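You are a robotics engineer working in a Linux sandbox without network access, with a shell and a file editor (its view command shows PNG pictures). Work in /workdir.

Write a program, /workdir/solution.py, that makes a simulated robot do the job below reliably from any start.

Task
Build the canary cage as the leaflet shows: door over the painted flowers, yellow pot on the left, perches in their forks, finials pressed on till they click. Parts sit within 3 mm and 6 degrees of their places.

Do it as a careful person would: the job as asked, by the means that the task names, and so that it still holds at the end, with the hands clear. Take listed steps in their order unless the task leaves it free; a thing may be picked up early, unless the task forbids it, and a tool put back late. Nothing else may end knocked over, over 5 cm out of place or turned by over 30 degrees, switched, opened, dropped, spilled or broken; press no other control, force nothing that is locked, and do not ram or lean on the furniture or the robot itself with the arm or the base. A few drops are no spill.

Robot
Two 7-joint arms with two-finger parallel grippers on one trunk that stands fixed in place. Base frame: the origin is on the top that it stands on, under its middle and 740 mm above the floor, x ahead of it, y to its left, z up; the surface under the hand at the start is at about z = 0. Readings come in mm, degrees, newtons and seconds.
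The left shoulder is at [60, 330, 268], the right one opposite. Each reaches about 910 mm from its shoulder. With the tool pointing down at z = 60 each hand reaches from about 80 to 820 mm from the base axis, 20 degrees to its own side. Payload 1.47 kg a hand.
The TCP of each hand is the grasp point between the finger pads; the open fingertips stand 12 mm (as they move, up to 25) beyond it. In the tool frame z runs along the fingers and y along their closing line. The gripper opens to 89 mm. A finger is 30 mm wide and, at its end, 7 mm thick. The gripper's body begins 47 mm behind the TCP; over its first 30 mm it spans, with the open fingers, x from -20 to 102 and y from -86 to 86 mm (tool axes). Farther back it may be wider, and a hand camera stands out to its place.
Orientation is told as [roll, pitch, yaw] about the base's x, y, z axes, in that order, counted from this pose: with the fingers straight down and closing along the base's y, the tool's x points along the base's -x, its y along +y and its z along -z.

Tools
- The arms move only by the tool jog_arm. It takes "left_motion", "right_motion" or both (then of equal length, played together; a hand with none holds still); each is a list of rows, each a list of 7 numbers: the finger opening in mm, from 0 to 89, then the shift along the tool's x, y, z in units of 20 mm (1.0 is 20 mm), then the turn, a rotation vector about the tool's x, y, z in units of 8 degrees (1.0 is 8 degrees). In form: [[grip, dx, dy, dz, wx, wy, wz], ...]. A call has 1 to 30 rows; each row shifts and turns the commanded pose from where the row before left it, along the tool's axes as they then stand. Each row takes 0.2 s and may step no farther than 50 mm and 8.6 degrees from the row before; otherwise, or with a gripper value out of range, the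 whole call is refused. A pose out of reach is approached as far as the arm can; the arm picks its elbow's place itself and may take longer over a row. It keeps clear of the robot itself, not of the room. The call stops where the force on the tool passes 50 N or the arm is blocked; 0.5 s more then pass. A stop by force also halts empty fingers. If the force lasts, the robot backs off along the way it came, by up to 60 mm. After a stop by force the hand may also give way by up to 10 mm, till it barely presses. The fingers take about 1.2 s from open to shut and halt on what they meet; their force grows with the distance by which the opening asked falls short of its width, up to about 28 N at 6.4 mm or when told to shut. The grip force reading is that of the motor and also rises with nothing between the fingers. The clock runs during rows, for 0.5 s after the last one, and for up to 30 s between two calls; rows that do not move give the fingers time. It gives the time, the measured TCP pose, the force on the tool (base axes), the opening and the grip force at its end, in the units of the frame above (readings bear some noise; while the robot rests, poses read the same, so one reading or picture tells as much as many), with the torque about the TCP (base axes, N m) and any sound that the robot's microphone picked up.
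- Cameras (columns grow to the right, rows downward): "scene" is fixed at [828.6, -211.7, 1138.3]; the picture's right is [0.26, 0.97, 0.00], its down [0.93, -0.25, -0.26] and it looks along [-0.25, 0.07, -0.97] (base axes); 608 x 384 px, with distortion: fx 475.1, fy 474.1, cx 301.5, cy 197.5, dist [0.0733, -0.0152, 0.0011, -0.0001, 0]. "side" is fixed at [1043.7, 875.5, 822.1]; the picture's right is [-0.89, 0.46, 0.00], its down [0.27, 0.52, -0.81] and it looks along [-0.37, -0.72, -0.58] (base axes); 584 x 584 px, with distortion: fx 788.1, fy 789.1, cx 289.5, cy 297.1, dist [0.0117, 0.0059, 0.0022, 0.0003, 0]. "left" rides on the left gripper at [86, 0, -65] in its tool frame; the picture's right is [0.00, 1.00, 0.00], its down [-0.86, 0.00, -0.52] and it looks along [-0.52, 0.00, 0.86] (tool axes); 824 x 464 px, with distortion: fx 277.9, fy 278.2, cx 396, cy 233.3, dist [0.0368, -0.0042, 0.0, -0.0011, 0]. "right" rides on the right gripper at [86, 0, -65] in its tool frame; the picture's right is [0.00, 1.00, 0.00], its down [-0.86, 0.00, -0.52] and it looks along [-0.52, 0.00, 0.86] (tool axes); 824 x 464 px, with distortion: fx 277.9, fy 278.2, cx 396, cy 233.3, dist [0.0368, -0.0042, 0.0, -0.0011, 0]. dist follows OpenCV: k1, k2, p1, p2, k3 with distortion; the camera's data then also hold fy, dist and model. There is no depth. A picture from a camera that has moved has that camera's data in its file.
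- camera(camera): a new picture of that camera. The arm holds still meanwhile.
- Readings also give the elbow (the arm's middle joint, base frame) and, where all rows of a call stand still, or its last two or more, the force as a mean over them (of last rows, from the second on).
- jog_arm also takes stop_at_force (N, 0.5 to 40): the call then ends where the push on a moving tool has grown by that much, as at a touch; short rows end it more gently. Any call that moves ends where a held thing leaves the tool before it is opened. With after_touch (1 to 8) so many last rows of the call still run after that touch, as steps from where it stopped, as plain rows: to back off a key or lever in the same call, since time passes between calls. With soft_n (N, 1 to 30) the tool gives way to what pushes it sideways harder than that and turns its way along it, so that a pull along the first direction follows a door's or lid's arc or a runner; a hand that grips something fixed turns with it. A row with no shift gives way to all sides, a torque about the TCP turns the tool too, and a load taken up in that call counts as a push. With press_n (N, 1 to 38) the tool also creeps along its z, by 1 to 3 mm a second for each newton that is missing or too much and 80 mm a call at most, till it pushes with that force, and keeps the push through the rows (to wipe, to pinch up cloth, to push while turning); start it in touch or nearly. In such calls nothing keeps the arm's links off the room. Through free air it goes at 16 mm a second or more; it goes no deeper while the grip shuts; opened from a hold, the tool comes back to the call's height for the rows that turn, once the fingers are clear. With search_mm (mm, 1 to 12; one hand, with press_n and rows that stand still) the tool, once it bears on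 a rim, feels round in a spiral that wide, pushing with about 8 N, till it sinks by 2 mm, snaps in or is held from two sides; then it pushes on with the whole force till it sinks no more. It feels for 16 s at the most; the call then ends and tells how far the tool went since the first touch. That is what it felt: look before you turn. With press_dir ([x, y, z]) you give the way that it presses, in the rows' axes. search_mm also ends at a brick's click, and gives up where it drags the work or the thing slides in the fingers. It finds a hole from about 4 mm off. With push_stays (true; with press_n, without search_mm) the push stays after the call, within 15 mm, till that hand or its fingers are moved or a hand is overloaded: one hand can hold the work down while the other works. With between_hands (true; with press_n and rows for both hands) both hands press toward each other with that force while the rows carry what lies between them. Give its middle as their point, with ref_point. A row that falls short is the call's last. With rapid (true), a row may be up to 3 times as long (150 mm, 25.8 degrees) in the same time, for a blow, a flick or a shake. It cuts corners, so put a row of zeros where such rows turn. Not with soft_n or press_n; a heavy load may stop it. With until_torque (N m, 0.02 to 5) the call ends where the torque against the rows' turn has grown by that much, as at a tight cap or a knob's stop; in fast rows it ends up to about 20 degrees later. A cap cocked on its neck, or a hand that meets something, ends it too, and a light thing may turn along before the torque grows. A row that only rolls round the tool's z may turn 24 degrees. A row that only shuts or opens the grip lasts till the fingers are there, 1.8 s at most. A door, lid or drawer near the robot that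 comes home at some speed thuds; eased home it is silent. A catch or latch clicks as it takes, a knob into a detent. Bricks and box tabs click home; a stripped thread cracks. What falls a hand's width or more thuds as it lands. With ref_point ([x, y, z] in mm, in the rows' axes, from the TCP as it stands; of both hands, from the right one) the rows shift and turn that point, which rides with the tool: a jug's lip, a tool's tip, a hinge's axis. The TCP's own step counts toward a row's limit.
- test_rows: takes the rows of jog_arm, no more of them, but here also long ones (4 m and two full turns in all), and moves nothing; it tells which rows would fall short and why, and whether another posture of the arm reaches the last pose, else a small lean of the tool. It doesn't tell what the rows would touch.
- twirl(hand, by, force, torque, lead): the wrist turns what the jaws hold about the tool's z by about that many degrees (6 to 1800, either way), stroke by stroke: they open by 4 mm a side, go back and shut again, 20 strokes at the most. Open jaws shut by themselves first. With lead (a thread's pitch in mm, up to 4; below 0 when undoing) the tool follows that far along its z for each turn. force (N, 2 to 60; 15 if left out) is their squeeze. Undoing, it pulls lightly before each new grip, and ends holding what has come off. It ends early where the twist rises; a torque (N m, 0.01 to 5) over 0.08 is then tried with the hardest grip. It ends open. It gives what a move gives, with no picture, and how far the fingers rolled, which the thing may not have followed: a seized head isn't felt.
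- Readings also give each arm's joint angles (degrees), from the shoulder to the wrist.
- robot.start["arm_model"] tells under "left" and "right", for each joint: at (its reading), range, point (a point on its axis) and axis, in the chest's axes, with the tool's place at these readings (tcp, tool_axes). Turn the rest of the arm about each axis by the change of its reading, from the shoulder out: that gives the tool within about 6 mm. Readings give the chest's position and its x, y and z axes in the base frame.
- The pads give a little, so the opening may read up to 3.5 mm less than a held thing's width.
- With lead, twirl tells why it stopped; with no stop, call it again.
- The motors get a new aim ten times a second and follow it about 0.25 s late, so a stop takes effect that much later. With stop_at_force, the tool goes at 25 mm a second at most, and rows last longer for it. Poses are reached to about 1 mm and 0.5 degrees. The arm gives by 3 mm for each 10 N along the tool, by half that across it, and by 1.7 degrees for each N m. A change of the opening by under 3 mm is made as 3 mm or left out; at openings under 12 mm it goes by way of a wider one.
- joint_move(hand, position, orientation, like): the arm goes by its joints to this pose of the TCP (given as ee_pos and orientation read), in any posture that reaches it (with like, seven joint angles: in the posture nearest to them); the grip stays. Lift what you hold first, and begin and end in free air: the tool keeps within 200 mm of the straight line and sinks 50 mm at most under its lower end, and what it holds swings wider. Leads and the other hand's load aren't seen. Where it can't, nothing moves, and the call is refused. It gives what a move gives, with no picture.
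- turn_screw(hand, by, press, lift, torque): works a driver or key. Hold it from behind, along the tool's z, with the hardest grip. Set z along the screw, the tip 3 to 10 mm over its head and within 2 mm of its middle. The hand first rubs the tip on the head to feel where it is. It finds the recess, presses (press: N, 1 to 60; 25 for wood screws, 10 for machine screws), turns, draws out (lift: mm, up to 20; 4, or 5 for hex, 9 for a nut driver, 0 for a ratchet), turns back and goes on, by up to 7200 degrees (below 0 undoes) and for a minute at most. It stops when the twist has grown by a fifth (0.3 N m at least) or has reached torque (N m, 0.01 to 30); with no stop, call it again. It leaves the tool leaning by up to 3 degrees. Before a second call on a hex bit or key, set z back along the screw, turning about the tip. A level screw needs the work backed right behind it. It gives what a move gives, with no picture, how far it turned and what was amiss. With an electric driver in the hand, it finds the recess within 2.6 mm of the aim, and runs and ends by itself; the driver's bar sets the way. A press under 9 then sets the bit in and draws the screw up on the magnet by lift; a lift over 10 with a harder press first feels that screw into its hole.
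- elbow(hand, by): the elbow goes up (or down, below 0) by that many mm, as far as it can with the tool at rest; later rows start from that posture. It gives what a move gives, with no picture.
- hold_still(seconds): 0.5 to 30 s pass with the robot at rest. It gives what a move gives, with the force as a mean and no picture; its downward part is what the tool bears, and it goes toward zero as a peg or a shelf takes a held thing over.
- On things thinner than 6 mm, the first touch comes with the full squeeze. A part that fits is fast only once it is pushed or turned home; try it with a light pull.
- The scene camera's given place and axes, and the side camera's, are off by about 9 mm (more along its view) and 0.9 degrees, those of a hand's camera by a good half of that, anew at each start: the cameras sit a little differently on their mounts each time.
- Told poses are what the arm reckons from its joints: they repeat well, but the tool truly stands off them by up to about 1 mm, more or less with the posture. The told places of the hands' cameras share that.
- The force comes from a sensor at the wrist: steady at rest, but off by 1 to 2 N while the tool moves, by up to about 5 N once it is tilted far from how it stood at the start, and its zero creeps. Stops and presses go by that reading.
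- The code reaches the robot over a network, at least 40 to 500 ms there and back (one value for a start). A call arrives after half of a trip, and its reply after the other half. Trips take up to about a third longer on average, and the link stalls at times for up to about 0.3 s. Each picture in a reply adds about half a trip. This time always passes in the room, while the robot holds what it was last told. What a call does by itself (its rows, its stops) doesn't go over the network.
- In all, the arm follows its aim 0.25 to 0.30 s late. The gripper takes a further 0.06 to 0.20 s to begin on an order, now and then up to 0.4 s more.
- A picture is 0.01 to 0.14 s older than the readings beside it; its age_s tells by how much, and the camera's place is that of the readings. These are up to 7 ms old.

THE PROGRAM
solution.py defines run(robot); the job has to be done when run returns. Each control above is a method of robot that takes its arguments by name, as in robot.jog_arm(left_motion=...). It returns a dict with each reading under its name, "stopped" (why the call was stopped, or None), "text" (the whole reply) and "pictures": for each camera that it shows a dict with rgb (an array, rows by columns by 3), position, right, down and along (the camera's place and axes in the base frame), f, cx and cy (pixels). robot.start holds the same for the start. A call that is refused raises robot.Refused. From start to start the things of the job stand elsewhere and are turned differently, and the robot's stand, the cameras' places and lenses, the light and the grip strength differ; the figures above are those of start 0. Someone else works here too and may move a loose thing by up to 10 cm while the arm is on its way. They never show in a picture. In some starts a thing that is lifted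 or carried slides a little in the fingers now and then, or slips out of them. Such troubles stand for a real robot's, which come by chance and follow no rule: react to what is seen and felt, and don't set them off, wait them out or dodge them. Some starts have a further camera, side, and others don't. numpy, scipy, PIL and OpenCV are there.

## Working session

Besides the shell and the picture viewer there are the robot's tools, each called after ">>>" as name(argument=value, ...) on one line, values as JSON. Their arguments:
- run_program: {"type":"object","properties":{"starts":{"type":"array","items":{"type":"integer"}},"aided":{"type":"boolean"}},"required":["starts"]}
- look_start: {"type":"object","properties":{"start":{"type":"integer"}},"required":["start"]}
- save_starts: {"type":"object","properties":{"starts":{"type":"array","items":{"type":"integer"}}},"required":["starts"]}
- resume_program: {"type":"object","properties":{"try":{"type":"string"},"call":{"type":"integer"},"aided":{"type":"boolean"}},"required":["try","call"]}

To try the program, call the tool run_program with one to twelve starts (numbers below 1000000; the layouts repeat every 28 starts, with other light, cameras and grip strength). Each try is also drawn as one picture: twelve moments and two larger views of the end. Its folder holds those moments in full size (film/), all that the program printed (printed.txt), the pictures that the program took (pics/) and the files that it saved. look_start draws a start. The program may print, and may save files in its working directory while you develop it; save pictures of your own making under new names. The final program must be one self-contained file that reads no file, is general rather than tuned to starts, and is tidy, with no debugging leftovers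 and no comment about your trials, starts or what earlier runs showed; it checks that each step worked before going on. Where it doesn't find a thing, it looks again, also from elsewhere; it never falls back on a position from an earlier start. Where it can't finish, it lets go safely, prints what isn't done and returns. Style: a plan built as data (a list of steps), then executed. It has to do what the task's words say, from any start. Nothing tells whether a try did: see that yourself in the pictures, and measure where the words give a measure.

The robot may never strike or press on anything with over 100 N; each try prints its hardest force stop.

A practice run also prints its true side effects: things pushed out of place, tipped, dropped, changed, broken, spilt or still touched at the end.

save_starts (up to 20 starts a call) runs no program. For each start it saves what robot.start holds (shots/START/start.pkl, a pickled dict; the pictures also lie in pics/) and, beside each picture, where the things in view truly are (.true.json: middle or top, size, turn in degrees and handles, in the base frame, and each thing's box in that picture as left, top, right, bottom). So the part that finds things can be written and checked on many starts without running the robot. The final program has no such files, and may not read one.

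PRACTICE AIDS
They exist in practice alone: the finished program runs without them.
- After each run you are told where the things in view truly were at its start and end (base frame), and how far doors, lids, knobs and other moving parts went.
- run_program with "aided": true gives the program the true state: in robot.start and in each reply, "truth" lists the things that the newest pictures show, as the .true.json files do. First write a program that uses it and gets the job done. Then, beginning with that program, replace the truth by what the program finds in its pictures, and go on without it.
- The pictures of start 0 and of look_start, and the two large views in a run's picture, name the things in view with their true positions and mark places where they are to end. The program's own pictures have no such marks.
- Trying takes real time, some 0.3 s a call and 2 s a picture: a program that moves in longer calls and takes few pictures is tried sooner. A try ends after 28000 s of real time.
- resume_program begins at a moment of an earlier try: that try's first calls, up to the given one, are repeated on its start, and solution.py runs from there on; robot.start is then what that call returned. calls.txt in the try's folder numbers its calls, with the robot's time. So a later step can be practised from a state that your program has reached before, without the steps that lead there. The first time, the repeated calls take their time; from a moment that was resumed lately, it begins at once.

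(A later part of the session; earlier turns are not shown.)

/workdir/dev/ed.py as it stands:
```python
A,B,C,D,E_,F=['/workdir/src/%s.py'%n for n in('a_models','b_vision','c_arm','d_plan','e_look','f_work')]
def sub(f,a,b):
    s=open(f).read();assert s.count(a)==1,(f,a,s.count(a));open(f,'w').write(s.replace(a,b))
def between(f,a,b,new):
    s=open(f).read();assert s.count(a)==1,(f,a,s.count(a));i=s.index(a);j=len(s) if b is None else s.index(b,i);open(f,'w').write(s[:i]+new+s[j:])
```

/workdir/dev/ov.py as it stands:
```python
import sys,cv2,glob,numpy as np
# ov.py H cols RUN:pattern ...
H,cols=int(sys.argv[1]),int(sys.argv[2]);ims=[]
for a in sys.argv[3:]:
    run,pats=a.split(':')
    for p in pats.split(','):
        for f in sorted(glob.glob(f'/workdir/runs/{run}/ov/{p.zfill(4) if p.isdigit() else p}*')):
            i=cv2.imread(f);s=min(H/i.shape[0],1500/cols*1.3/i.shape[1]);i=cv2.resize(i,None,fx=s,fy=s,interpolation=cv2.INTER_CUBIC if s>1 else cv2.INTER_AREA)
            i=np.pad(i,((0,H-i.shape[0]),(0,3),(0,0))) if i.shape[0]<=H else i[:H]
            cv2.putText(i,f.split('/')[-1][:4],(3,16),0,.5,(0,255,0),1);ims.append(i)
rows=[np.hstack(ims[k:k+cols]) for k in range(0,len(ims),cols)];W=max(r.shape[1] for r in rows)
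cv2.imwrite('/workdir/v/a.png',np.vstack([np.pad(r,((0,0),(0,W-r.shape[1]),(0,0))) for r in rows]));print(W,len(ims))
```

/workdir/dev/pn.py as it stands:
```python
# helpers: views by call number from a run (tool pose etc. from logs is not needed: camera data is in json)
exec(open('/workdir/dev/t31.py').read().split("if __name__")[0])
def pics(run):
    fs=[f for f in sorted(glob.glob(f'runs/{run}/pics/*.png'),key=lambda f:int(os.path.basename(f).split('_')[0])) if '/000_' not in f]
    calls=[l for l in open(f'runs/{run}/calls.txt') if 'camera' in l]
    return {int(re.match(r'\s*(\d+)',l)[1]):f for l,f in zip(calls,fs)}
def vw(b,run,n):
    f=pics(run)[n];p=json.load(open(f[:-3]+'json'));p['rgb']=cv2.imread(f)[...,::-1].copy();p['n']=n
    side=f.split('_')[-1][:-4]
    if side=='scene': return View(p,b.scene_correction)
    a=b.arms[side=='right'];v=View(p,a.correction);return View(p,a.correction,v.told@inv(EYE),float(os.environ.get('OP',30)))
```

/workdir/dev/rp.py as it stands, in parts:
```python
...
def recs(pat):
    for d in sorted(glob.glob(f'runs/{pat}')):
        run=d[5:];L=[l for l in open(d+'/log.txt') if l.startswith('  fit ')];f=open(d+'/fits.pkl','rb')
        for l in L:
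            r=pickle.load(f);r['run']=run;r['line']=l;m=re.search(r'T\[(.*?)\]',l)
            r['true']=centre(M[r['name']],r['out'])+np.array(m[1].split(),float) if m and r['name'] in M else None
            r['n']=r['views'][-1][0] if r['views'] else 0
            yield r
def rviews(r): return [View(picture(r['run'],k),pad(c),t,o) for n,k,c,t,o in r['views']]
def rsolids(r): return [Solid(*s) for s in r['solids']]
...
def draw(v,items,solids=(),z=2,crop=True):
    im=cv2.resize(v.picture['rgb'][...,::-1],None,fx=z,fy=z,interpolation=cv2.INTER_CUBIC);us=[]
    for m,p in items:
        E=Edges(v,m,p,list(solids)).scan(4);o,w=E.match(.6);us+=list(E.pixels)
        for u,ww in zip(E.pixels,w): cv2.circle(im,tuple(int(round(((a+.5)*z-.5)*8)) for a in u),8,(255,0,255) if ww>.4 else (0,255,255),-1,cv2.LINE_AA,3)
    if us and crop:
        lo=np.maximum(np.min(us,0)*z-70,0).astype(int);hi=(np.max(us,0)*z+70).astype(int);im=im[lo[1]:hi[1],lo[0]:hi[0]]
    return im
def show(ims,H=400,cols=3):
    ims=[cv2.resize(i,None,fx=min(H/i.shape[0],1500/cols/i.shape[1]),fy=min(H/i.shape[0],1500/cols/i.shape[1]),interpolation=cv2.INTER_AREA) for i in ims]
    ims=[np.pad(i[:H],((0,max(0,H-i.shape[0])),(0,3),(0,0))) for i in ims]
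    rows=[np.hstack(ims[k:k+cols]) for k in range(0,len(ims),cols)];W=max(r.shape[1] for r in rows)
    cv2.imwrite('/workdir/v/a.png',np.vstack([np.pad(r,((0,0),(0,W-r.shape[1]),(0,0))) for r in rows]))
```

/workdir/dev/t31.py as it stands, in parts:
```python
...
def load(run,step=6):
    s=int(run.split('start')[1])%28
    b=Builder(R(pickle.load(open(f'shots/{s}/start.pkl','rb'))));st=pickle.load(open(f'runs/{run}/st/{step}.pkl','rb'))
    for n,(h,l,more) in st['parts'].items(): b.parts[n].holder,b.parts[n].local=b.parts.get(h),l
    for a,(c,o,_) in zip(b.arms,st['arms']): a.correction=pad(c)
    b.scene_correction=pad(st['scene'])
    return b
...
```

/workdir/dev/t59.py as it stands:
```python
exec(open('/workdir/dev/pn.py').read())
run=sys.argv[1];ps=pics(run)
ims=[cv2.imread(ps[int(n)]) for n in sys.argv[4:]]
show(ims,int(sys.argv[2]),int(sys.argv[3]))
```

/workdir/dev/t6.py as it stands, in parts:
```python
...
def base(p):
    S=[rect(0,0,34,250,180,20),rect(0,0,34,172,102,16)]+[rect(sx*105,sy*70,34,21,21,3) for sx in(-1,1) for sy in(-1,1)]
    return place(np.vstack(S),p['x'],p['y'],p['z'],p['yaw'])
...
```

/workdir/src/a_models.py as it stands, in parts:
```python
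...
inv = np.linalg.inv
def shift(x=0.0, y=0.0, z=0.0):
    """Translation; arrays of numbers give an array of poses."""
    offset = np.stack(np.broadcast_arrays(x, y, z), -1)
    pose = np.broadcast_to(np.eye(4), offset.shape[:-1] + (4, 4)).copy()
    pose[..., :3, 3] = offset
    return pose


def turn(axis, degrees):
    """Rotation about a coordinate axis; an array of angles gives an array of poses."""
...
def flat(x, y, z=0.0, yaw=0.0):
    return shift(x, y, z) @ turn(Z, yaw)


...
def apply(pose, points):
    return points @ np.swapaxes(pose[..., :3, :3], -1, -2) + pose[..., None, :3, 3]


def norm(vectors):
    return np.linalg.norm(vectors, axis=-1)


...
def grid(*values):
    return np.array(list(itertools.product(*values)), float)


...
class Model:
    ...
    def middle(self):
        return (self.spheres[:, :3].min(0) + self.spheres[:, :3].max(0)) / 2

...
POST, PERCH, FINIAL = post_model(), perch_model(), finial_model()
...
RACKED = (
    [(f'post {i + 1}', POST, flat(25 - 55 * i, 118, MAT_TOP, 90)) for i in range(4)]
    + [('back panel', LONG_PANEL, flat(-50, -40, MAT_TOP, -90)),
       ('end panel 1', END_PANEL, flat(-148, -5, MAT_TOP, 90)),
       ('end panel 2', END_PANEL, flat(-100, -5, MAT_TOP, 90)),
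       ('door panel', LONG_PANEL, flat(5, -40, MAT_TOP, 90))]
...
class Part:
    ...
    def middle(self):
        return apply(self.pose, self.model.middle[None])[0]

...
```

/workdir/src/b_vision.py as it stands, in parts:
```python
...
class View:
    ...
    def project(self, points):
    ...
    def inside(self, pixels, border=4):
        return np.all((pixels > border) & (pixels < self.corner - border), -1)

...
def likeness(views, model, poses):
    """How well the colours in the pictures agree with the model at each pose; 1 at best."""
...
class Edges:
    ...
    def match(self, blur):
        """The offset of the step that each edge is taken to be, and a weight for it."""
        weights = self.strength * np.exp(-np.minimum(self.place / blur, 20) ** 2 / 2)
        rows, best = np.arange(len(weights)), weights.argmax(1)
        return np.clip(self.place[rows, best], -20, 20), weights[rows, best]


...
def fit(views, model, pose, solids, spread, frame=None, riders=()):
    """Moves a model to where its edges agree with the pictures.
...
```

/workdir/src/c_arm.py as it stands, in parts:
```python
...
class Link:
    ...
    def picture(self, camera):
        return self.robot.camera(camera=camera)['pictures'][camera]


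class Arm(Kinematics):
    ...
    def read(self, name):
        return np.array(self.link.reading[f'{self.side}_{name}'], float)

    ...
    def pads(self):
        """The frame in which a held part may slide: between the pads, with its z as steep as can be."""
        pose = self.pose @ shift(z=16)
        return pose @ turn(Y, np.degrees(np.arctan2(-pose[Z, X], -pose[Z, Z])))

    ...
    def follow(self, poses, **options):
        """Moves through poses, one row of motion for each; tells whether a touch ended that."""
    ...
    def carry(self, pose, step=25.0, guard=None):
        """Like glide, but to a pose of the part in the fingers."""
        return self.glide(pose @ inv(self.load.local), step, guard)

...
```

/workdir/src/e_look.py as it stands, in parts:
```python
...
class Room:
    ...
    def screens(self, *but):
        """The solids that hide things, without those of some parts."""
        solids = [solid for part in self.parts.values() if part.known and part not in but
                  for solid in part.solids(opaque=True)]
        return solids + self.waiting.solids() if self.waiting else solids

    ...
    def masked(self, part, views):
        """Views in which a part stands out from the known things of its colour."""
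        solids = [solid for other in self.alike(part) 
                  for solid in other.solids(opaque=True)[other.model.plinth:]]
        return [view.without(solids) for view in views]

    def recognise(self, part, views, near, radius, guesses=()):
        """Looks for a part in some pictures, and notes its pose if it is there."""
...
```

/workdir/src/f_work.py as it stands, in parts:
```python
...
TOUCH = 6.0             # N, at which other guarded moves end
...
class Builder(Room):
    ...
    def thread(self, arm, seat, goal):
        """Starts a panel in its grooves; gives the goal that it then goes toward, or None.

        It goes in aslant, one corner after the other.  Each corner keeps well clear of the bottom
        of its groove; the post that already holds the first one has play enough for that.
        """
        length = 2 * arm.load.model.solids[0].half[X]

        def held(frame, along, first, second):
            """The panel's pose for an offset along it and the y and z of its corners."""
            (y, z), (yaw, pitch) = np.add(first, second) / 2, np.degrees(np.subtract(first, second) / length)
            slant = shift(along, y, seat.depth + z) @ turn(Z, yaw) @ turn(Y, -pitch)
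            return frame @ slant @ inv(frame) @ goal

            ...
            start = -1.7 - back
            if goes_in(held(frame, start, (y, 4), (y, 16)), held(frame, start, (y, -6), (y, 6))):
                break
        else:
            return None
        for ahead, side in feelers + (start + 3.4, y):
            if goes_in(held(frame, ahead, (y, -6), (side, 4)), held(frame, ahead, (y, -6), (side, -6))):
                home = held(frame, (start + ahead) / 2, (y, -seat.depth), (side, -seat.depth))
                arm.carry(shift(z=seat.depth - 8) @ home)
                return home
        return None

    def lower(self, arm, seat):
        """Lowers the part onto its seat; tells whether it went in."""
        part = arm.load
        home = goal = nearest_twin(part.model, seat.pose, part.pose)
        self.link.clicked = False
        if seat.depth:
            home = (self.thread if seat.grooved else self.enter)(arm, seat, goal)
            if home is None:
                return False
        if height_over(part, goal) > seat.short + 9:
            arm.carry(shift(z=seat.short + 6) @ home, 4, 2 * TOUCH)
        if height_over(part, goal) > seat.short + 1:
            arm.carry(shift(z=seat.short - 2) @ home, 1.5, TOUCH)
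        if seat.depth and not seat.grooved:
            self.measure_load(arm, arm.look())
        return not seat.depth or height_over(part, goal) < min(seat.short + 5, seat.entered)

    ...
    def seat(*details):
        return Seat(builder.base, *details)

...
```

View /workdir/v/a.png

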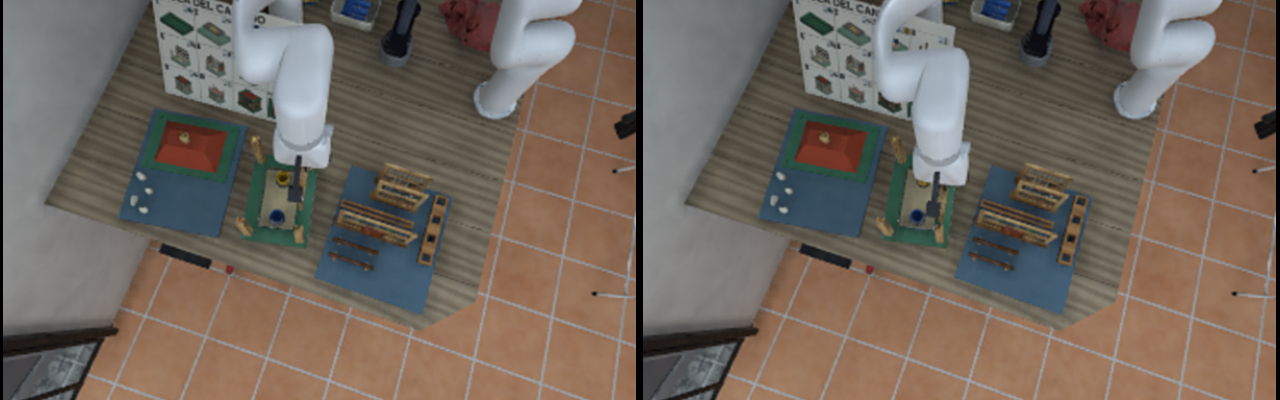

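```bash
cd /workdir && python dev/t59.py 028_start43 280 3 537 561 570 574 577 616 623 628 644
```

```text
(no output)
```

View /workdir/v/a.png

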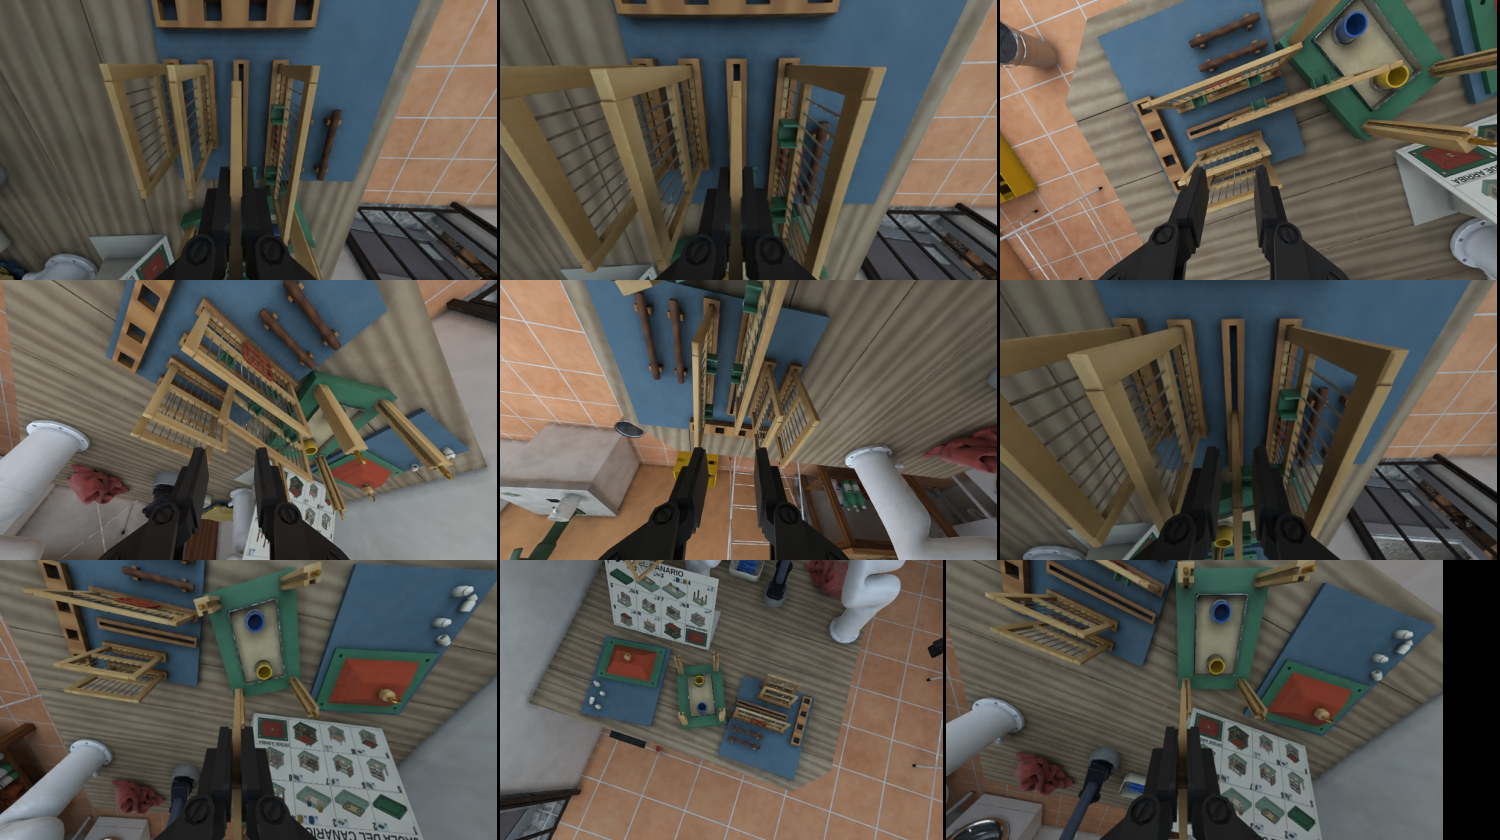

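```bash
cd /workdir && cat > dev/t60.py <<'E'
exec(open('/workdir/dev/pn.py').read())
run='028_start43';b=load(run,14)
P=b.parts['post 2'];print(P.pose)
ims=[]
for n in (341,346,356,367,570,574,391,623):
    v=vw(b,run,n)
    pose=P.pose if n>350 else b.board.pose@RACKED[1][2]
    if n==356: pose=shift(z=38)@pose
    u=v.project(apply(pose,POST.skin));u=u[v.inside(u,0)]
    if not len(u): continue
    lo=np.maximum(u.min(0)-25,0).astype(int);hi=(u.max(0)+25).astype(int)
    ims.append(cv2.resize(v.picture['rgb'][lo[1]:hi[1],lo[0]:hi[0],::-1],None,fx=4,fy=4,interpolation=cv2.INTER_CUBIC))
show(ims,420,4)
E
python dev/t60.py
```

```text
[[   0.19    0.98    0.    449.55]
 [  -0.98    0.19    0.   -123.57]
 [   0.     -0.      1.     11.35]
 [   0.      0.      0.      1.  ]]
```

View /workdir/v/a.png

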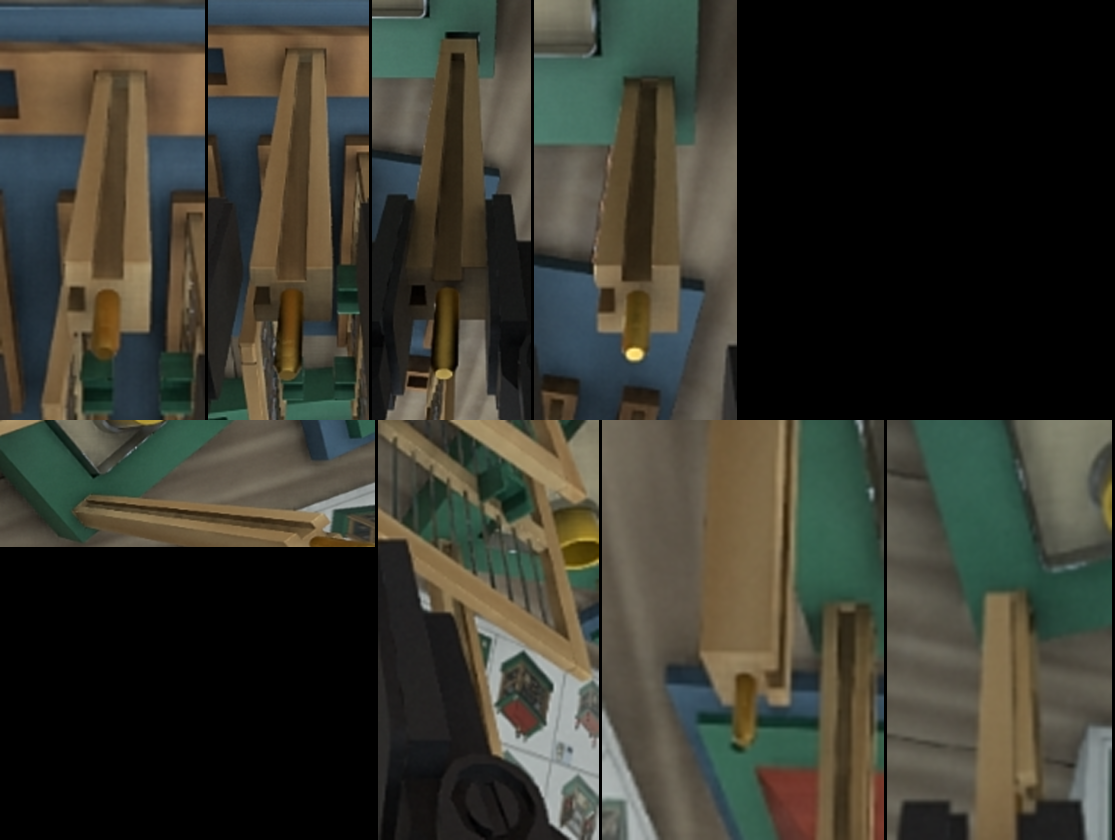

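```bash
cd /workdir && grep -h 'fit sits_right' runs/028_start*/log.txt runs/026*/log.txt | python -c "
import sys,re,collections,numpy as np
d=collections.defaultdict(list)
for l in sys.stdin:
    m=re.match(r'\s*fit sits_right<\w+ (.*?) pics\[(.*?)\] sup (\S+) n(\d+)',l)
    d[m[1],m[2].count(',')+1].append(float(m[3]))
for k,v in sorted(d.items()): print(k,len(v),np.sort(v)[:8],np.median(v))
"; grep -h 'fit cage<g' runs/028_start*/log.txt | awk '{for(i=1;i<=NF;i++) if($i=="sup") print $(i+1),$(i+2)}' | sort | head -12 | tr '\n' ';'; echo; grep -h 'look_across<g' runs/028_start*/log.txt | awk '{for(i=1;i<=NF;i++) if($i=="sup") print $(i+1)}' | sort | uniq -c | tr '\n' ';'; grep -h 'look_across<g' runs/028_start43/log.txt | cut -c1-150 | awk 'NR%3==0'
# force during panel descents
grep -h -B1 -A0 "r30\|l30" runs/028_start*/log.txt | grep "12.0" | sed -E 's/.*F\[(.*)\] j3.*/\1/' | awk '{print $3}' | sort -n | tr '\n' ' '
```

```text
('back panel', 1) 23 [0.45 0.46 0.62 0.62 0.63 0.64 0.65 0.67] 0.72
('back panel', 2) 2 [0.62 0.68] 0.65
('blue pot', 1) 11 [0.68 0.74 0.74 0.81 0.81 0.82 0.84 0.86] 0.82
('end', 1) 23 [0.5  0.54 0.55 0.64 0.67 0.68 0.68 0.71] 0.74
('finial', 1) 37 [0.43 0.43 0.45 0.5  0.53 0.54 0.56 0.59] 0.77
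('perch', 1) 22 [0.13 0.15 0.71 0.72 0.72 0.74 0.75 0.75] 0.775
('perch', 2) 4 [0.07 0.13 0.75 0.82] 0.44
('post', 1) 70 [0.66 0.66 0.66 0.67 0.7  0.7  0.71 0.71] 0.77
('roof', 1) 10 [0.81 0.83 0.84 0.84 0.85 0.85 0.86 0.86] 0.85
('tray', 1) 11 [0.65 0.69 0.7  0.71 0.72 0.73 0.76 0.77] 0.73
('yellow pot', 1) 11 [0.74 0.75 0.78 0.78 0.82 0.82 0.83 0.85] 0.82

      2 0.16;      7 0.17;      4 0.18;      6 0.19;      3 0.20;      3 0.21;      1 0.22;      1 0.23;      1 0.24;      3 0.26;      3 0.27;      1 0.28;      4 0.29;      2 0.31;      1 0.32;      2 0.33;      1 0.34;      2 0.45;      2 0.46;      3 0.47;     12 0.48;     11 0.49;     14 0.50;      9 0.51;     10 0.52;     12 0.53;     17 0.54;      9 0.55;     12 0.56;     12 0.57;     17 0.58;     27 0.59;     24 0.60;      5 0.61;      3 0.62;      3 0.64;      3 0.65;  fit look_across<g back panel pics[391] sup 0.55 n263 d[ 0.7  0.3 -1.5  0.1 -0.1 -0.2] -> (524.3 -108.8 233.2|-168.1|[-0.01, 0.0, 1.0]) 0.2s 
  fit look_across<g back panel pics[415] sup 0.57 n261 d[ 0.5  0.3 -1.7  0.3 -0.5  0.1] -> (520.9 -107.8 235.4|-169.6|[0.03, 0.0, 1.0]) 0.2s 
  fit look_across<g back panel pics[457] sup 0.58 n261 d[ 0.8 -0.5  0.6  1.3 -2.7  0.1] -> (515.6 -106.3 234.8|-168.7|[0.05, -0.01, 1.0]) 0.2s 
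  fit look_across<g back panel pics[499] sup 0.57 n257 d[ 0.5  0.2  0.3  1.4 -2.7  0.2] -> (515.3 -105.9 234.5|-168.6|[0.05, -0.01, 1.0]) 0.2s 
  fit look_across<g back panel pics[542] sup 0.28 n235 d[-4.1  0.6  1.2 -0.3 -0.2  0.2] -> (520.2 91.6 80.1|-89.4|[0.01, 0.0, 1.0]) 0.2s 
  fit look_across<g back panel pics[545] sup 0.33 n240 d[ 1.   0.1  0.2 -0.3 -0.3 -0.5] -> (520.1 96.6 81.2|-88.7|[0.01, 0.0, 1.0]) 0.2s 
  fit look_across<g back panel pics[548] sup 0.26 n232 d[-9.3 -0.1 12.9  0.5  0.4 -0.3] -> (517.8 87.9 68.2|-88.9|[0.02, -0.01, 1.0]) 0.2s 
  fit look_across<g back panel pics[648] sup 0.19 n267 d[13.3 -0.3 39.1  0.2 12.2  0.5] -> (524.9 -78.8 191.4|-155.3|[-0.19, -0.1, 0.98]) 0.3s 
  fit look_across<g back panel pics[651] sup 0.27 n255 d[ 3.   0.3  2.1  0.2 -5.9  0.2] -> (478.5 -101.3 234.0|-154.6|[0.09, 0.03, 1.0]) 0.2s 
  fit look_across<g back panel pics[654] sup 0.32 n254 d[-8.6  0.8  1.4  0.6 -6.1 -0.1] -> (467.1 -106.7 235.0|-154.4|[0.1, 0.03, 0.99]) 0.2s 
  fit look_across<g end pics[720] sup 0.55 n169 d[ 0.3 -0.4 -0.9 -0.8 -0.2 -0.2] -> (400.0 -165.2 232.7|110.8|[0.02, 0.01, 1.0]) 0.2s 
  fit look_across<g end pics[787] sup 0.65 n168 d[-0.2  0.3  0.9  0.2  0.3 -0.3] -> (617.3 -150.1 231.3|-69.7|[0.01, -0.0, 1.0]) 0.2s 
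  fit look_across<g back panel pics[828] sup 0.51 n251 d[ 0.4  1.2 -1.2  0.1 -0.1 -0.3] -> (506.7 -231.9 234.8|20.3|[-0.0, 0.0, 1.0]) 0.2s 
-1.5 -1.1 -0.9 -0.9 -0.9 -0.8 -0.7 -0.7 -0.7 -0.7 -0.7 -0.6 -0.6 -0.6 -0.5 -0.5 -0.4 -0.4 -0.4 -0.3 -0.3 -0.3 -0.2 -0.2 -0.2 -0.2 -0.1 0. 0. 0.1 0.1 0.2 0.2 0.2 0.2 0.2 0.3 0.3 0.3 0.6 0.6 0.6 0.6 1.1 1.3 1.4 2.2 3.3 4.4 4.9 6.1 6.3 7.1 7.3 8.1 8.8 8.9 
```

```bash
cd /workdir && cat > dev/t61.py <<'E'
import glob,re,sys
for d in sorted(glob.glob('/workdir/runs/02[68]_start*')):
    L=open(d+'/log.txt').read().split('\n');step='';la='';leg=''
    for i,l in enumerate(L):
        if l.startswith('=='): step=l[3:12]
        if 'look_across<g' in l: la=re.search(r'd\[(.*?)\]',l)[1]
        if ' LEG' in l and 'panel' in l: leg=re.search(r'at\[(.*?)\] z\[(.*?)\]',l)[0]
        if re.search(r'jog [lr]30 ',l) and '12.0' in l:
            f=lambda l:re.search(r'jog (\w+) \[(.*?)\].*F\[(.*?)\]',l).groups()
            seq=[f(x) for x in L[i:i+3] if 'jog' in x]
            fz=max(float(s[2].split()[2]) for s in seq[:2])
            if fz>2.5: print(d[-11:],step,leg,*['z%s F[%s]'%(s[1].split()[2],' '.join(s[2].split())) for s in seq],'|',' '.join(la.split()))
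E
python dev/t61.py
```

```text
Traceback (most recent call last):
  File "/workdir/dev/t61.py", line 7, in <module>
    if ' LEG' in l and 'panel' in l: leg=re.search(r'at\[(.*?)\] z\[(.*?)\]',l)[0]
                                         ~~~~~~~~~~~~~~~~~~~~~~~~~~~~~~~~~~~~~~^^^
TypeError: 'NoneType' object is not subscriptable
```

```bash
cd /workdir && sed -i "s/if ' LEG' in l and 'panel' in l:/if ' LEG' in l and 'panel' in l and 'at[' in l:/" dev/t61.py && python dev/t61.py | sed -E 's/  +/ /g' | cut -c1-230
```

```text
028_start31 14 back p at[ 28. 0. 145.6] z[0.0, 0.0, -1.0] z195.4 F[1. 0.3 6.3] z191. F[2.2 0.2 9.4] z186.7 F[1.6 0.3 -1.8] | -1.1 0. 0.1 1.1 0.7 0.4
028_start31 17 door p at[-28. 0. 145.6] z[0.0, 0.0, -1.0] z197.8 F[2.1 -0.3 8.8] z194.7 F[1.9 0.2 14.5] z190.4 F[2.2 -0.1 -0.2] | -1.5 0.5 -1.7 1.3 0.9 -0.3
028_start43 14 back p at[-28. 0. 145.6] z[0.0, 0.0, -1.0] z201.3 F[1.1 -0.3 8.1] z198. F[2.1 0.1 13.5] z194.6 F[1.8 0.3 1.1] | 0.7 0.3 -1.5 0.1 -0.1 -0.2
028_start43 14 back p at[-28. 0. 145.6] z[0.0, 0.0, -1.0] z196.4 F[4.1 1.7 2.2] z191.8 F[4.5 1.8 8.] z190.8 F[3.4 0.9 0.2] | 0.5 0.2 0.3 1.4 -2.7 0.2
028_start43 14 back p at[-28. 0. 145.6] z[0.0, 0.0, -1.0] z198.1 F[5.3 2.7 7.1] z190.2 F[5.6 2.7 7.] z181.7 F[4.5 2.2 5.] | -8.6 0.8 1.4 0.6 -6.1 -0.1
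028_start50 16 end pa at[ 0. 0. 145.6] z[0.0, 0.0, -1.0] z196.7 F[0.2 -2.5 8.9] z193.6 F[-0.6 -1.9 15.8] z192.5 F[-0.2 0. 0.5] | 0.4 0.2 -0.7 0.1 -0.4 0.3
028_start55 17 door p at[-28. 0. 145.6] z[0.0, 0.0, -1.0] z196.2 F[-0.6 1.7 4.4] z192. F[-1.3 1.6 9.1] z188.6 F[-0.2 0.8 0.8] | -0.5 -0.3 -0. 1. -2. 0.2
028_start55 17 door p at[-28. 0. 145.6] z[0.0, 0.0, -1.0] z197.4 F[-1. 1.1 3.3] z193.7 F[-1. 0.7 8.3] z189. F[-0.2 1.2 -0.9] | -2.6 -1.3 -0.3 0.7 -2.2 0.2
028_start55 17 door p at[-28. 0. 145.6] z[0.0, 0.0, -1.0] z199.7 F[-0.5 -0.9 7.3] z194.9 F[-0.4 -1.5 10.1] z192.1 F[0.5 -1.1 0.2] | 0.9 -2.1 1.9 0.9 -2.5 0.
028_start55 17 door p at[-28. 0. 145.6] z[0.0, 0.0, -1.0] z197.8 F[-0.8 -0.5 6.1] z194.1 F[-1.6 -1.3 11.4] z190.9 F[-0.3 -1.4 0.8] | -1.5 -0.6 -1.1 1. -0.7 0.2
028_start55 17 door p at[-28. 0. 145.6] z[0.0, 0.0, -1.0] z196.5 F[-0.2 0. 4.9] z190.6 F[-0.8 -0.5 7.5] z189.1 F[0.3 -0.3 1.] | -0.8 -0.5 0. 0.9 -0.1 0.5
```

```bash
cd /workdir && grep -n '^ *40[2-5]\b' runs/028_start43/calls.txt | cut -c1-200; cp solution.py v/solution_keep.py; cat > solution.py <<'E'
import numpy as np
def show(r):
    print(r['right_ee_pos'], r['right_orientation'], r['right_contact_force'], r['right_torque'])
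def truth(r):
    T = r.get('truth'); T = T.get('things') if isinstance(T, dict) else T
    for t in T or []:
        if any(k in t['name'] for k in ('post', 'back', 'base', 'tray')): print('   ', {k: v for k, v in t.items() if k not in ('box', 'handles')})
def run(robot):
    show(robot.start)
    show(robot.hold_still(seconds=1))
    truth(robot.camera(camera='scene'))
    robot.camera(camera='right')
    try: truth(robot.camera(camera='side'))
    except Exception as e: print(e)
    show(robot.jog_arm(right_motion=[[20,0,0,0,0,0,0]]*4))
    truth(robot.camera(camera='scene'))
    robot.camera(camera='right')
E
```

```text
402:402 665.8 s jog_arm
403:403 672.5 s jog_arm
404:404 673.5 s jog_arm
405:405 675.5 s jog_arm
```

>>> resume_program(try="028_start43", call=404, aided=true)

```text
start 43: the program ran to its end; ended at 678 s after 7 calls; force stops 0; side effects: none; picture: runs/029_start43/film.png
truly, at the start (base frame, mm): cage base middle [605.0, -159.0, 17.0], turned 11.0 degrees; floor tray middle [671.0, -398.0, 23.0], turned 97.0 degrees; cage roof middle [498.0, -469.0, 65.0], turned 97.0 degrees; corner post middle [430.0, 253.0, 106.0], turned 90.0 degrees; corner post middle [485.0, 253.0, 106.0], turned 90.0 degrees; corner post middle [540.0, 253.0, 106.0], turned 90.0 degrees; corner post middle [595.0, 253.0, 106.0], turned 90.0 degrees; door panel middle [570.0, 95.0, 84.0], turned 90.0 degrees; back panel middle [527.0, 95.0, 84.0], turned -90.0 degrees; end panel middle [470.0, 130.0, 84.0], turned 90.0 degrees; end panel middle [422.0, 130.0, 84.0], turned 90.0 degrees; perch middle [625.0, 65.0, 28.0], turned 90.0 degrees; perch middle [668.0, 65.0, 28.0], turned 90.0 degrees; seed pot middle [669.0, 181.0, 29.0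], turned 110.0 degrees; water pot middle [714.0, 323.0, 18.0], turned -177.0 degrees; finial middle [713.0, -517.0, 29.0], turned 97.0 degrees
truly, at the end (base frame, mm): cage base middle [566.0, -172.0, 17.0], turned 11.0 degrees; floor tray middle [567.0, -172.0, 33.0], turned -169.0 degrees; cage roof middle [498.0, -469.0, 65.0], turned 97.0 degrees; corner post middle [476.0, -260.0, 102.0], turned 11.0 degrees; corner post middle [682.0, -221.0, 102.0], turned 101.0 degrees; corner post middle [447.0, -122.0, 102.0], turned -79.0 degrees; corner post middle [659.0, -83.0, 102.0], turned -169.0 degrees; door panel middle [570.0, 95.0, 84.0], turned 90.0 degrees; back panel middle [556.0, -109.0, 120.0], turned -170.0 degrees; end panel middle [470.0, 130.0, 84.0], turned 90.0 degrees; end panel middle [422.0, 130.0, 84.0], turned 90.0 degrees; perch middle [625.0, 65.0, 28.0], turned 90.0 degrees; perch middle [668.0, 65.0, 28.0], turned 90.0 degrees; seed pot middle [512.0, -183.0, 43.0], turned 129.0 degrees; water pot middle [620.0, -162.0, 43.0], turned -76.0 degrees; finial middle [713.0, -517.0, 29.0], turned 97.0 degrees
re': [446.0, -122.0, 102.0], 'size': [20.0, 20.0, 184.0], 'yaw': -79.0, 'tilt': 3, 'foot_top_z': [10.0, 195.0]}
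    {'name': 'corner post', 'centre': [660.0, -82.0, 102.0], 'size': [20.0, 20.0, 184.0], 'yaw': -170.0, 'tilt': 3, 'foot_top_z': [10.0, 195.0]}
    {'name': 'back panel', 'centre': [556.0, -108.0, 121.0], 'size': [197.0, 20.0, 140.0], 'yaw': -170.0, 'tilt': 0, 'foot_top_z': [51.0, 191.0]}
    {'name': 'cage base', 'centre': [566.0, -172.0, 17.0], 'size': [250.0, 180.0, 34.0], 'yaw': 11.0, 'tilt': 0, 'foot_top_z': [0.0, 34.0]}
    {'name': 'floor tray', 'centre': [567.0, -172.0, 33.0], 'size': [170.0, 100.0, 18.0], 'yaw': -169.0, 'tilt': 0, 'foot_top_z': [24.0, 42.0]}
    {'name': 'corner post', 'centre': [476.0, -260.0, 102.0], 'size': [20.0, 20.0, 184.0], 'yaw': 11.0, 'tilt': 0, 'foot_top_z': [10.0, 194.0]}
    {'name': 'corner post', 'centre': [682.0, -221.0, 102.0], 'size': [20.0, 20.0, 184.0], 'yaw': 101.0, 'tilt': 0, 'foot_top_z': [10.0, 194.0]}
    {'name': 'corner post', 'centre': [446.0, -122.0, 102.0], 'size': [20.0, 20.0, 184.0], 'yaw': -79.0, 'tilt': 3, 'foot_top_z': [10.0, 195.0]}
    {'name': 'corner post', 'centre': [660.0, -82.0, 102.0], 'size': [20.0, 20.0, 184.0], 'yaw': -170.0, 'tilt': 3, 'foot_top_z': [10.0, 195.0]}
    {'name': 'back panel', 'centre': [556.0, -108.0, 121.0], 'size': [197.0, 20.0, 140.0], 'yaw': -170.0, 'tilt': 0, 'foot_top_z': [51.0, 191.0]}
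[584.2, -97.1, 197.0] [-0.3, 0.0, -169.8] [-0.3, -0.1, 0.0] [0.03, -0.05, 0.0]
    {'name': 'cage base', 'centre': [566.0, -172.0, 17.0], 'size': [250.0, 180.0, 34.0], 'yaw': 11.0, 'tilt': 0, 'foot_top_z': [0.0, 34.0]}
    {'name': 'floor tray', 'centre': [567.0, -172.0, 33.0], 'size': [170.0, 100.0, 18.0], 'yaw': -169.0, 'tilt': 0, 'foot_top_z': [24.0, 42.0]}
    {'name': 'corner post', 'centre': [476.0, -260.0, 102.0], 'size': [20.0, 20.0, 184.0], 'yaw': 11.0, 'tilt': 0, 'foot_top_z': [10.0, 194.0]}
    {'name': 'corner post', 'centre': [682.0, -221.0, 102.0], 'size': [20.0, 20.0, 184.0], 'yaw': 101.0, 'tilt': 0, 'foot_top_z': [10.0, 194.0]}
    {'name': 'corner post', 'centre': [447.0, -122.0, 102.0], 'size': [20.0, 20.0, 184.0], 'yaw': -79.0, 'tilt': 2, 'foot_top_z': [10.0, 195.0]}
    {'name': 'corner post', 'centre': [659.0, -83.0, 102.0], 'size': [20.0, 20.0, 184.0], 'yaw': -169.0, 'tilt': 2, 'foot_top_z': [10.0, 195.0]}
    {'name': 'back panel', 'centre': [556.0, -109.0, 120.0], 'size': [197.0, 20.0, 140.0], 'yaw': -170.0, 'tilt': 0, 'foot_top_z': [50.0, 191.0]}
```

```bash
cd /workdir && cat > solution.py <<'E'
import numpy as np
def show(r):
    print(r['right_ee_pos'], r['right_orientation'], r['right_contact_force'], r['stopped'])
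def truth(r):
    T = r.get('truth'); T = T.get('things') if isinstance(T, dict) else T
    print('  ', [(t['centre'][:2], t['tilt']) for t in T or [] if any(k in t['name'] for k in ('post', 'back')) and t['centre'][1] > -140])
def run(robot):
    show(robot.start)
    truth(robot.camera(camera='side'))
    ys = [.7]*3 + [-.7]*6 + [.7]*3
    for part in (ys[:3], ys[3:9], ys[9:]):
        show(robot.jog_arm(right_motion=[[0,0,y/20,.2,0,0,0] for y in part], stop_at_force=6))
        truth(robot.camera(camera='side'))
    show(robot.jog_arm(right_motion=[[0,0,0,.2,0,0,0]]*21, stop_at_force=6))
    truth(robot.camera(camera='side'))
E
```

```text
(no output)
```

>>> resume_program(try="028_start43", call=402, aided=true)

```text
start 43: the program ran to its end; ended at 676 s after 9 calls; force stops 0; side effects: cage back panel is still touched; picture: runs/030_start43/film.png
truly, at the start (base frame, mm): cage base middle [605.0, -159.0, 17.0], turned 11.0 degrees; floor tray middle [671.0, -398.0, 23.0], turned 97.0 degrees; cage roof middle [498.0, -469.0, 65.0], turned 97.0 degrees; corner post middle [430.0, 253.0, 106.0], turned 90.0 degrees; corner post middle [485.0, 253.0, 106.0], turned 90.0 degrees; corner post middle [540.0, 253.0, 106.0], turned 90.0 degrees; corner post middle [595.0, 253.0, 106.0], turned 90.0 degrees; door panel middle [570.0, 95.0, 84.0], turned 90.0 degrees; back panel middle [527.0, 95.0, 84.0], turned -90.0 degrees; end panel middle [470.0, 130.0, 84.0], turned 90.0 degrees; end panel middle [422.0, 130.0, 84.0], turned 90.0 degrees; perch middle [625.0, 65.0, 28.0], turned 90.0 degrees; perch middle [668.0, 65.0, 28.0], turned 90.0 degrees; seed pot middle [669.0, 181.0, 29.0], turned 110.0 degrees; water pot middle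 [714.0, 323.0, 18.0], turned -177.0 degrees; finial middle [713.0, -517.0, 29.0], turned 97.0 degrees
truly, at the end (base frame, mm): cage base middle [566.0, -172.0, 17.0], turned 11.0 degrees; floor tray middle [567.0, -172.0, 33.0], turned -169.0 degrees; cage roof middle [498.0, -469.0, 65.0], turned 97.0 degrees; corner post middle [476.0, -260.0, 102.0], turned 11.0 degrees; corner post middle [682.0, -221.0, 102.0], turned 101.0 degrees; corner post middle [450.0, -122.0, 102.0], turned -79.0 degrees; corner post middle [656.0, -83.0, 102.0], turned -170.0 degrees; door panel middle [570.0, 95.0, 84.0], turned 90.0 degrees; back panel middle [553.0, -110.0, 106.0], turned -170.0 degrees; end panel middle [470.0, 130.0, 84.0], turned 90.0 degrees; end panel middle [422.0, 130.0, 84.0], turned 90.0 degrees; perch middle [625.0, 65.0, 28.0], turned 90.0 degrees; perch middle [668.0, 65.0, 28.0], turned 90.0 degrees; seed pot middle [512.0, -183.0, 43.0], turned 129.0 degrees; water pot middle [620.0, -162.0, 43.0], turned -76.0 degrees; finial middle [713.0, -517.0, 29.0], turned 97.0 degrees
[582.3, -97.9, 314.8] [-0.2, -0.6, -169.8] [-0.3, -0.3, -0.9] None
   [([448.0, -123.0], 1), ([656.0, -83.0], 0), ([554.0, -109.0], 0)]
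[582.6, -100.3, 303.5] [-0.2, -0.5, -169.8] [-0.5, -0.2, -0.6] None
   [([450.0, -122.0], 0), ([657.0, -84.0], 0), ([555.0, -111.0], 0)]
[581.6, -96.2, 279.5] [-0.1, -0.6, -169.7] [-0.5, -0.1, -0.3] None
   [([450.0, -120.0], 1), ([656.0, -82.0], 1), ([553.0, -107.0], 0)]
[582.2, -98.5, 266.8] [-0.2, -0.6, -169.8] [-0.4, 0.3, -0.3] None
   [([450.0, -122.0], 0), ([656.0, -83.0], 0), ([554.0, -110.0], 0)]
[581.6, -98.1, 182.9] [-0.2, -0.6, -169.7] [-0.3, -0.4, -0.7] None
   [([450.0, -122.0], 0), ([656.0, -83.0], 0), ([553.0, -110.0], 0)]
```

```bash
cd /workdir && python - <<'E'
exec(open('dev/ed.py').read())
sub(F,"""        of its groove; the post that already holds the first one has play enough for that.
        \"\"\"""","""        of its groove; the post that already holds the first one has play enough for that.  Then it
        sways on its way down, so that an end which rides on the lip of a groove drops into that.
        \"\"\"""")
sub(F,"""                arm.carry(shift(z=seat.depth - 8) @ home)
                return home
""","""                arm.carry(shift(z=seat.depth - 8) @ home)
                sway = 2.5 * np.sin(np.linspace(0, 2 * np.pi, 15))[:, None] * frame[:3, Y]
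                way = shift(*sway[:, :2].T, seat.depth - np.linspace(12, 68, 15)) @ home
                return None if arm.follow(way @ inv(arm.load.local), stop_at_force=TOUCH) else home
""")
sub(F,"""            arm.carry(shift(z=seat.short + 6) @ home, 4, 2 * TOUCH)""","""            arm.carry(shift(z=seat.short + 6) @ home, 4, TOUCH if seat.grooved else 2 * TOUCH)""")
E
python dev/ov.py 300 3 028_start43:0542_look_across_back,0545_look_across_back,0548_look_across_back,0648_look_across_back,0651_look_across_back,0654_look_across_back
```

```text
1225 6
```

View /workdir/v/a.png

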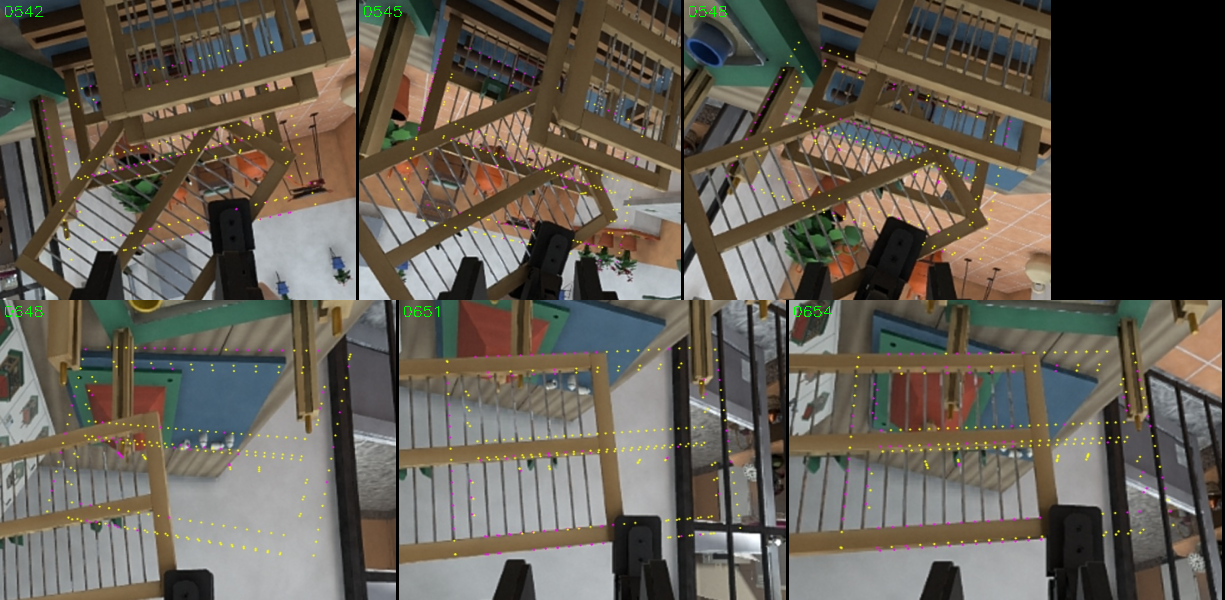

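```bash
cd /workdir && cat > dev/t62.py <<'E'
exec(open('/workdir/dev/pn.py').read())
import time
run='028_start43';b=load(run,14);P=b.parts['back panel']
R={r['n']:r for r in recs(run) if r['who']=='look_across' and r['name']=='back panel' and r['spread'][0]==2}
ims=[]
for n in (542,545,548,648,651,654,391,457):
    r=R[n];v=rviews(r)[0];pads=r['frame'];pose=r['pose'];sol=rsolids(r)
    if n>600: b.base.pose=flat(541,-153,0,24.4)
    else: b.base.pose=flat(565.7,-172.3,0,10.6)
    views=b.masked(P,[v]);t=time.time()
    def slid(rows): return pads@shift(rows[...,0],0,rows[...,1])@turn(Y,rows[...,2])@inv(pads)@pose
    rows=grid(range(-72,73,4),range(-20,29,4),range(-90,91,3))
    sc=likeness(views,P.model,slid(rows));out=[]
    for k in range(4):
        i=sc.argmax();f=fit([v],P.model,slid(rows[i]),sol,(4,1,4,.6,3,.6),pads);out.append((f.support,sc[i],rows[i],f))
        sc[norm(rows-rows[i])<14]=-9
    out.sort(key=lambda o:-o[0]);print(n,*['%.2f/%.2f%s'%o[:3] for o in out],'%.1fs'%(time.time()-t))
    ims.append(draw(v,[(P.model,out[0][3].pose)],sol))
vs=[vw(b,run,n) for n in (570,574,577)];b.base.pose=flat(565.7,-172.3,0,10.6)
for rad in (15,60):
    t=time.time();r=recognise(b.masked(P,vs),P.model,b.screens(P),P.middle,rad,(),[P.pose],P.pose)
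    print(rad,*['%.2f/%.2f %s'%(s,f.support,apply(f.pose,P.model.middle[None])[0]) for s,f in r[:3]],time.time()-t)
ims.append(draw(vs[0],[(P.model,r[0][1].pose)],b.screens(P)))
show(ims,280,4)
E
python dev/t62.py
```

```text
542 0.49/0.34[-44.  28. -39.] 0.47/0.57[  4. -12. -42.] 0.45/0.36[ 24.   8. -42.] 0.32/0.36[-12.   4.   6.] 1.1s
545 0.56/0.65[  0. -12. -42.] 0.55/0.43[  4.   0. -48.] 0.42/0.42[ 28.   8. -42.] 0.41/0.38[ 44.  24. -42.] 1.0s
548 0.56/0.40[-36.  28. -36.] 0.52/0.68[  0. -12. -42.] 0.50/0.45[  4.   0. -48.] 0.42/0.38[ 36.  16. -42.] 1.0s
648 0.57/0.94[-72.  -4.  -9.] 0.37/0.56[-52.  -4.  -6.] 0.32/0.49[-28.   0.  -9.] 0.29/0.42[-8.  4. -9.] 1.1s
651 0.55/0.89[-72.  -4.  -9.] 0.42/0.55[-52.  -4.  -6.] 0.39/0.52[-36.   0.  -6.] 0.33/0.48[-8.  0. -6.] 1.1s
654 0.47/0.89[-72.  -4.  -9.] 0.35/0.51[-36.  -4.  -3.] 0.34/0.58[-52.  -4.  -6.] 0.18/0.49[-72.  12. -18.] 1.1s
391 0.55/0.93[ 4.  0. -3.] 0.54/0.68[-4. -8.  6.] 0.40/0.53[28. -4.  0.] 0.38/0.53[-28.   0.   0.] 1.1s
457 0.57/0.91[ 4.  0. -3.] 0.45/0.55[-12.   0.   0.] 0.43/0.54[-28.   0.  -3.] 0.41/0.53[28.  4. -3.] 1.1s
15 0.42/0.30 [525.38  94.26  85.64] 0.34/0.30 [525.15  93.15  84.24] 0.31/0.34 [524.25  97.93  85.31] 16.04669427871704
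60 0.58/0.42 [522.82  11.    90.41] 0.49/0.33 [523.78  17.01  84.16] 0.49/0.50 [513.97  15.47  93.89] 16.324245929718018
```

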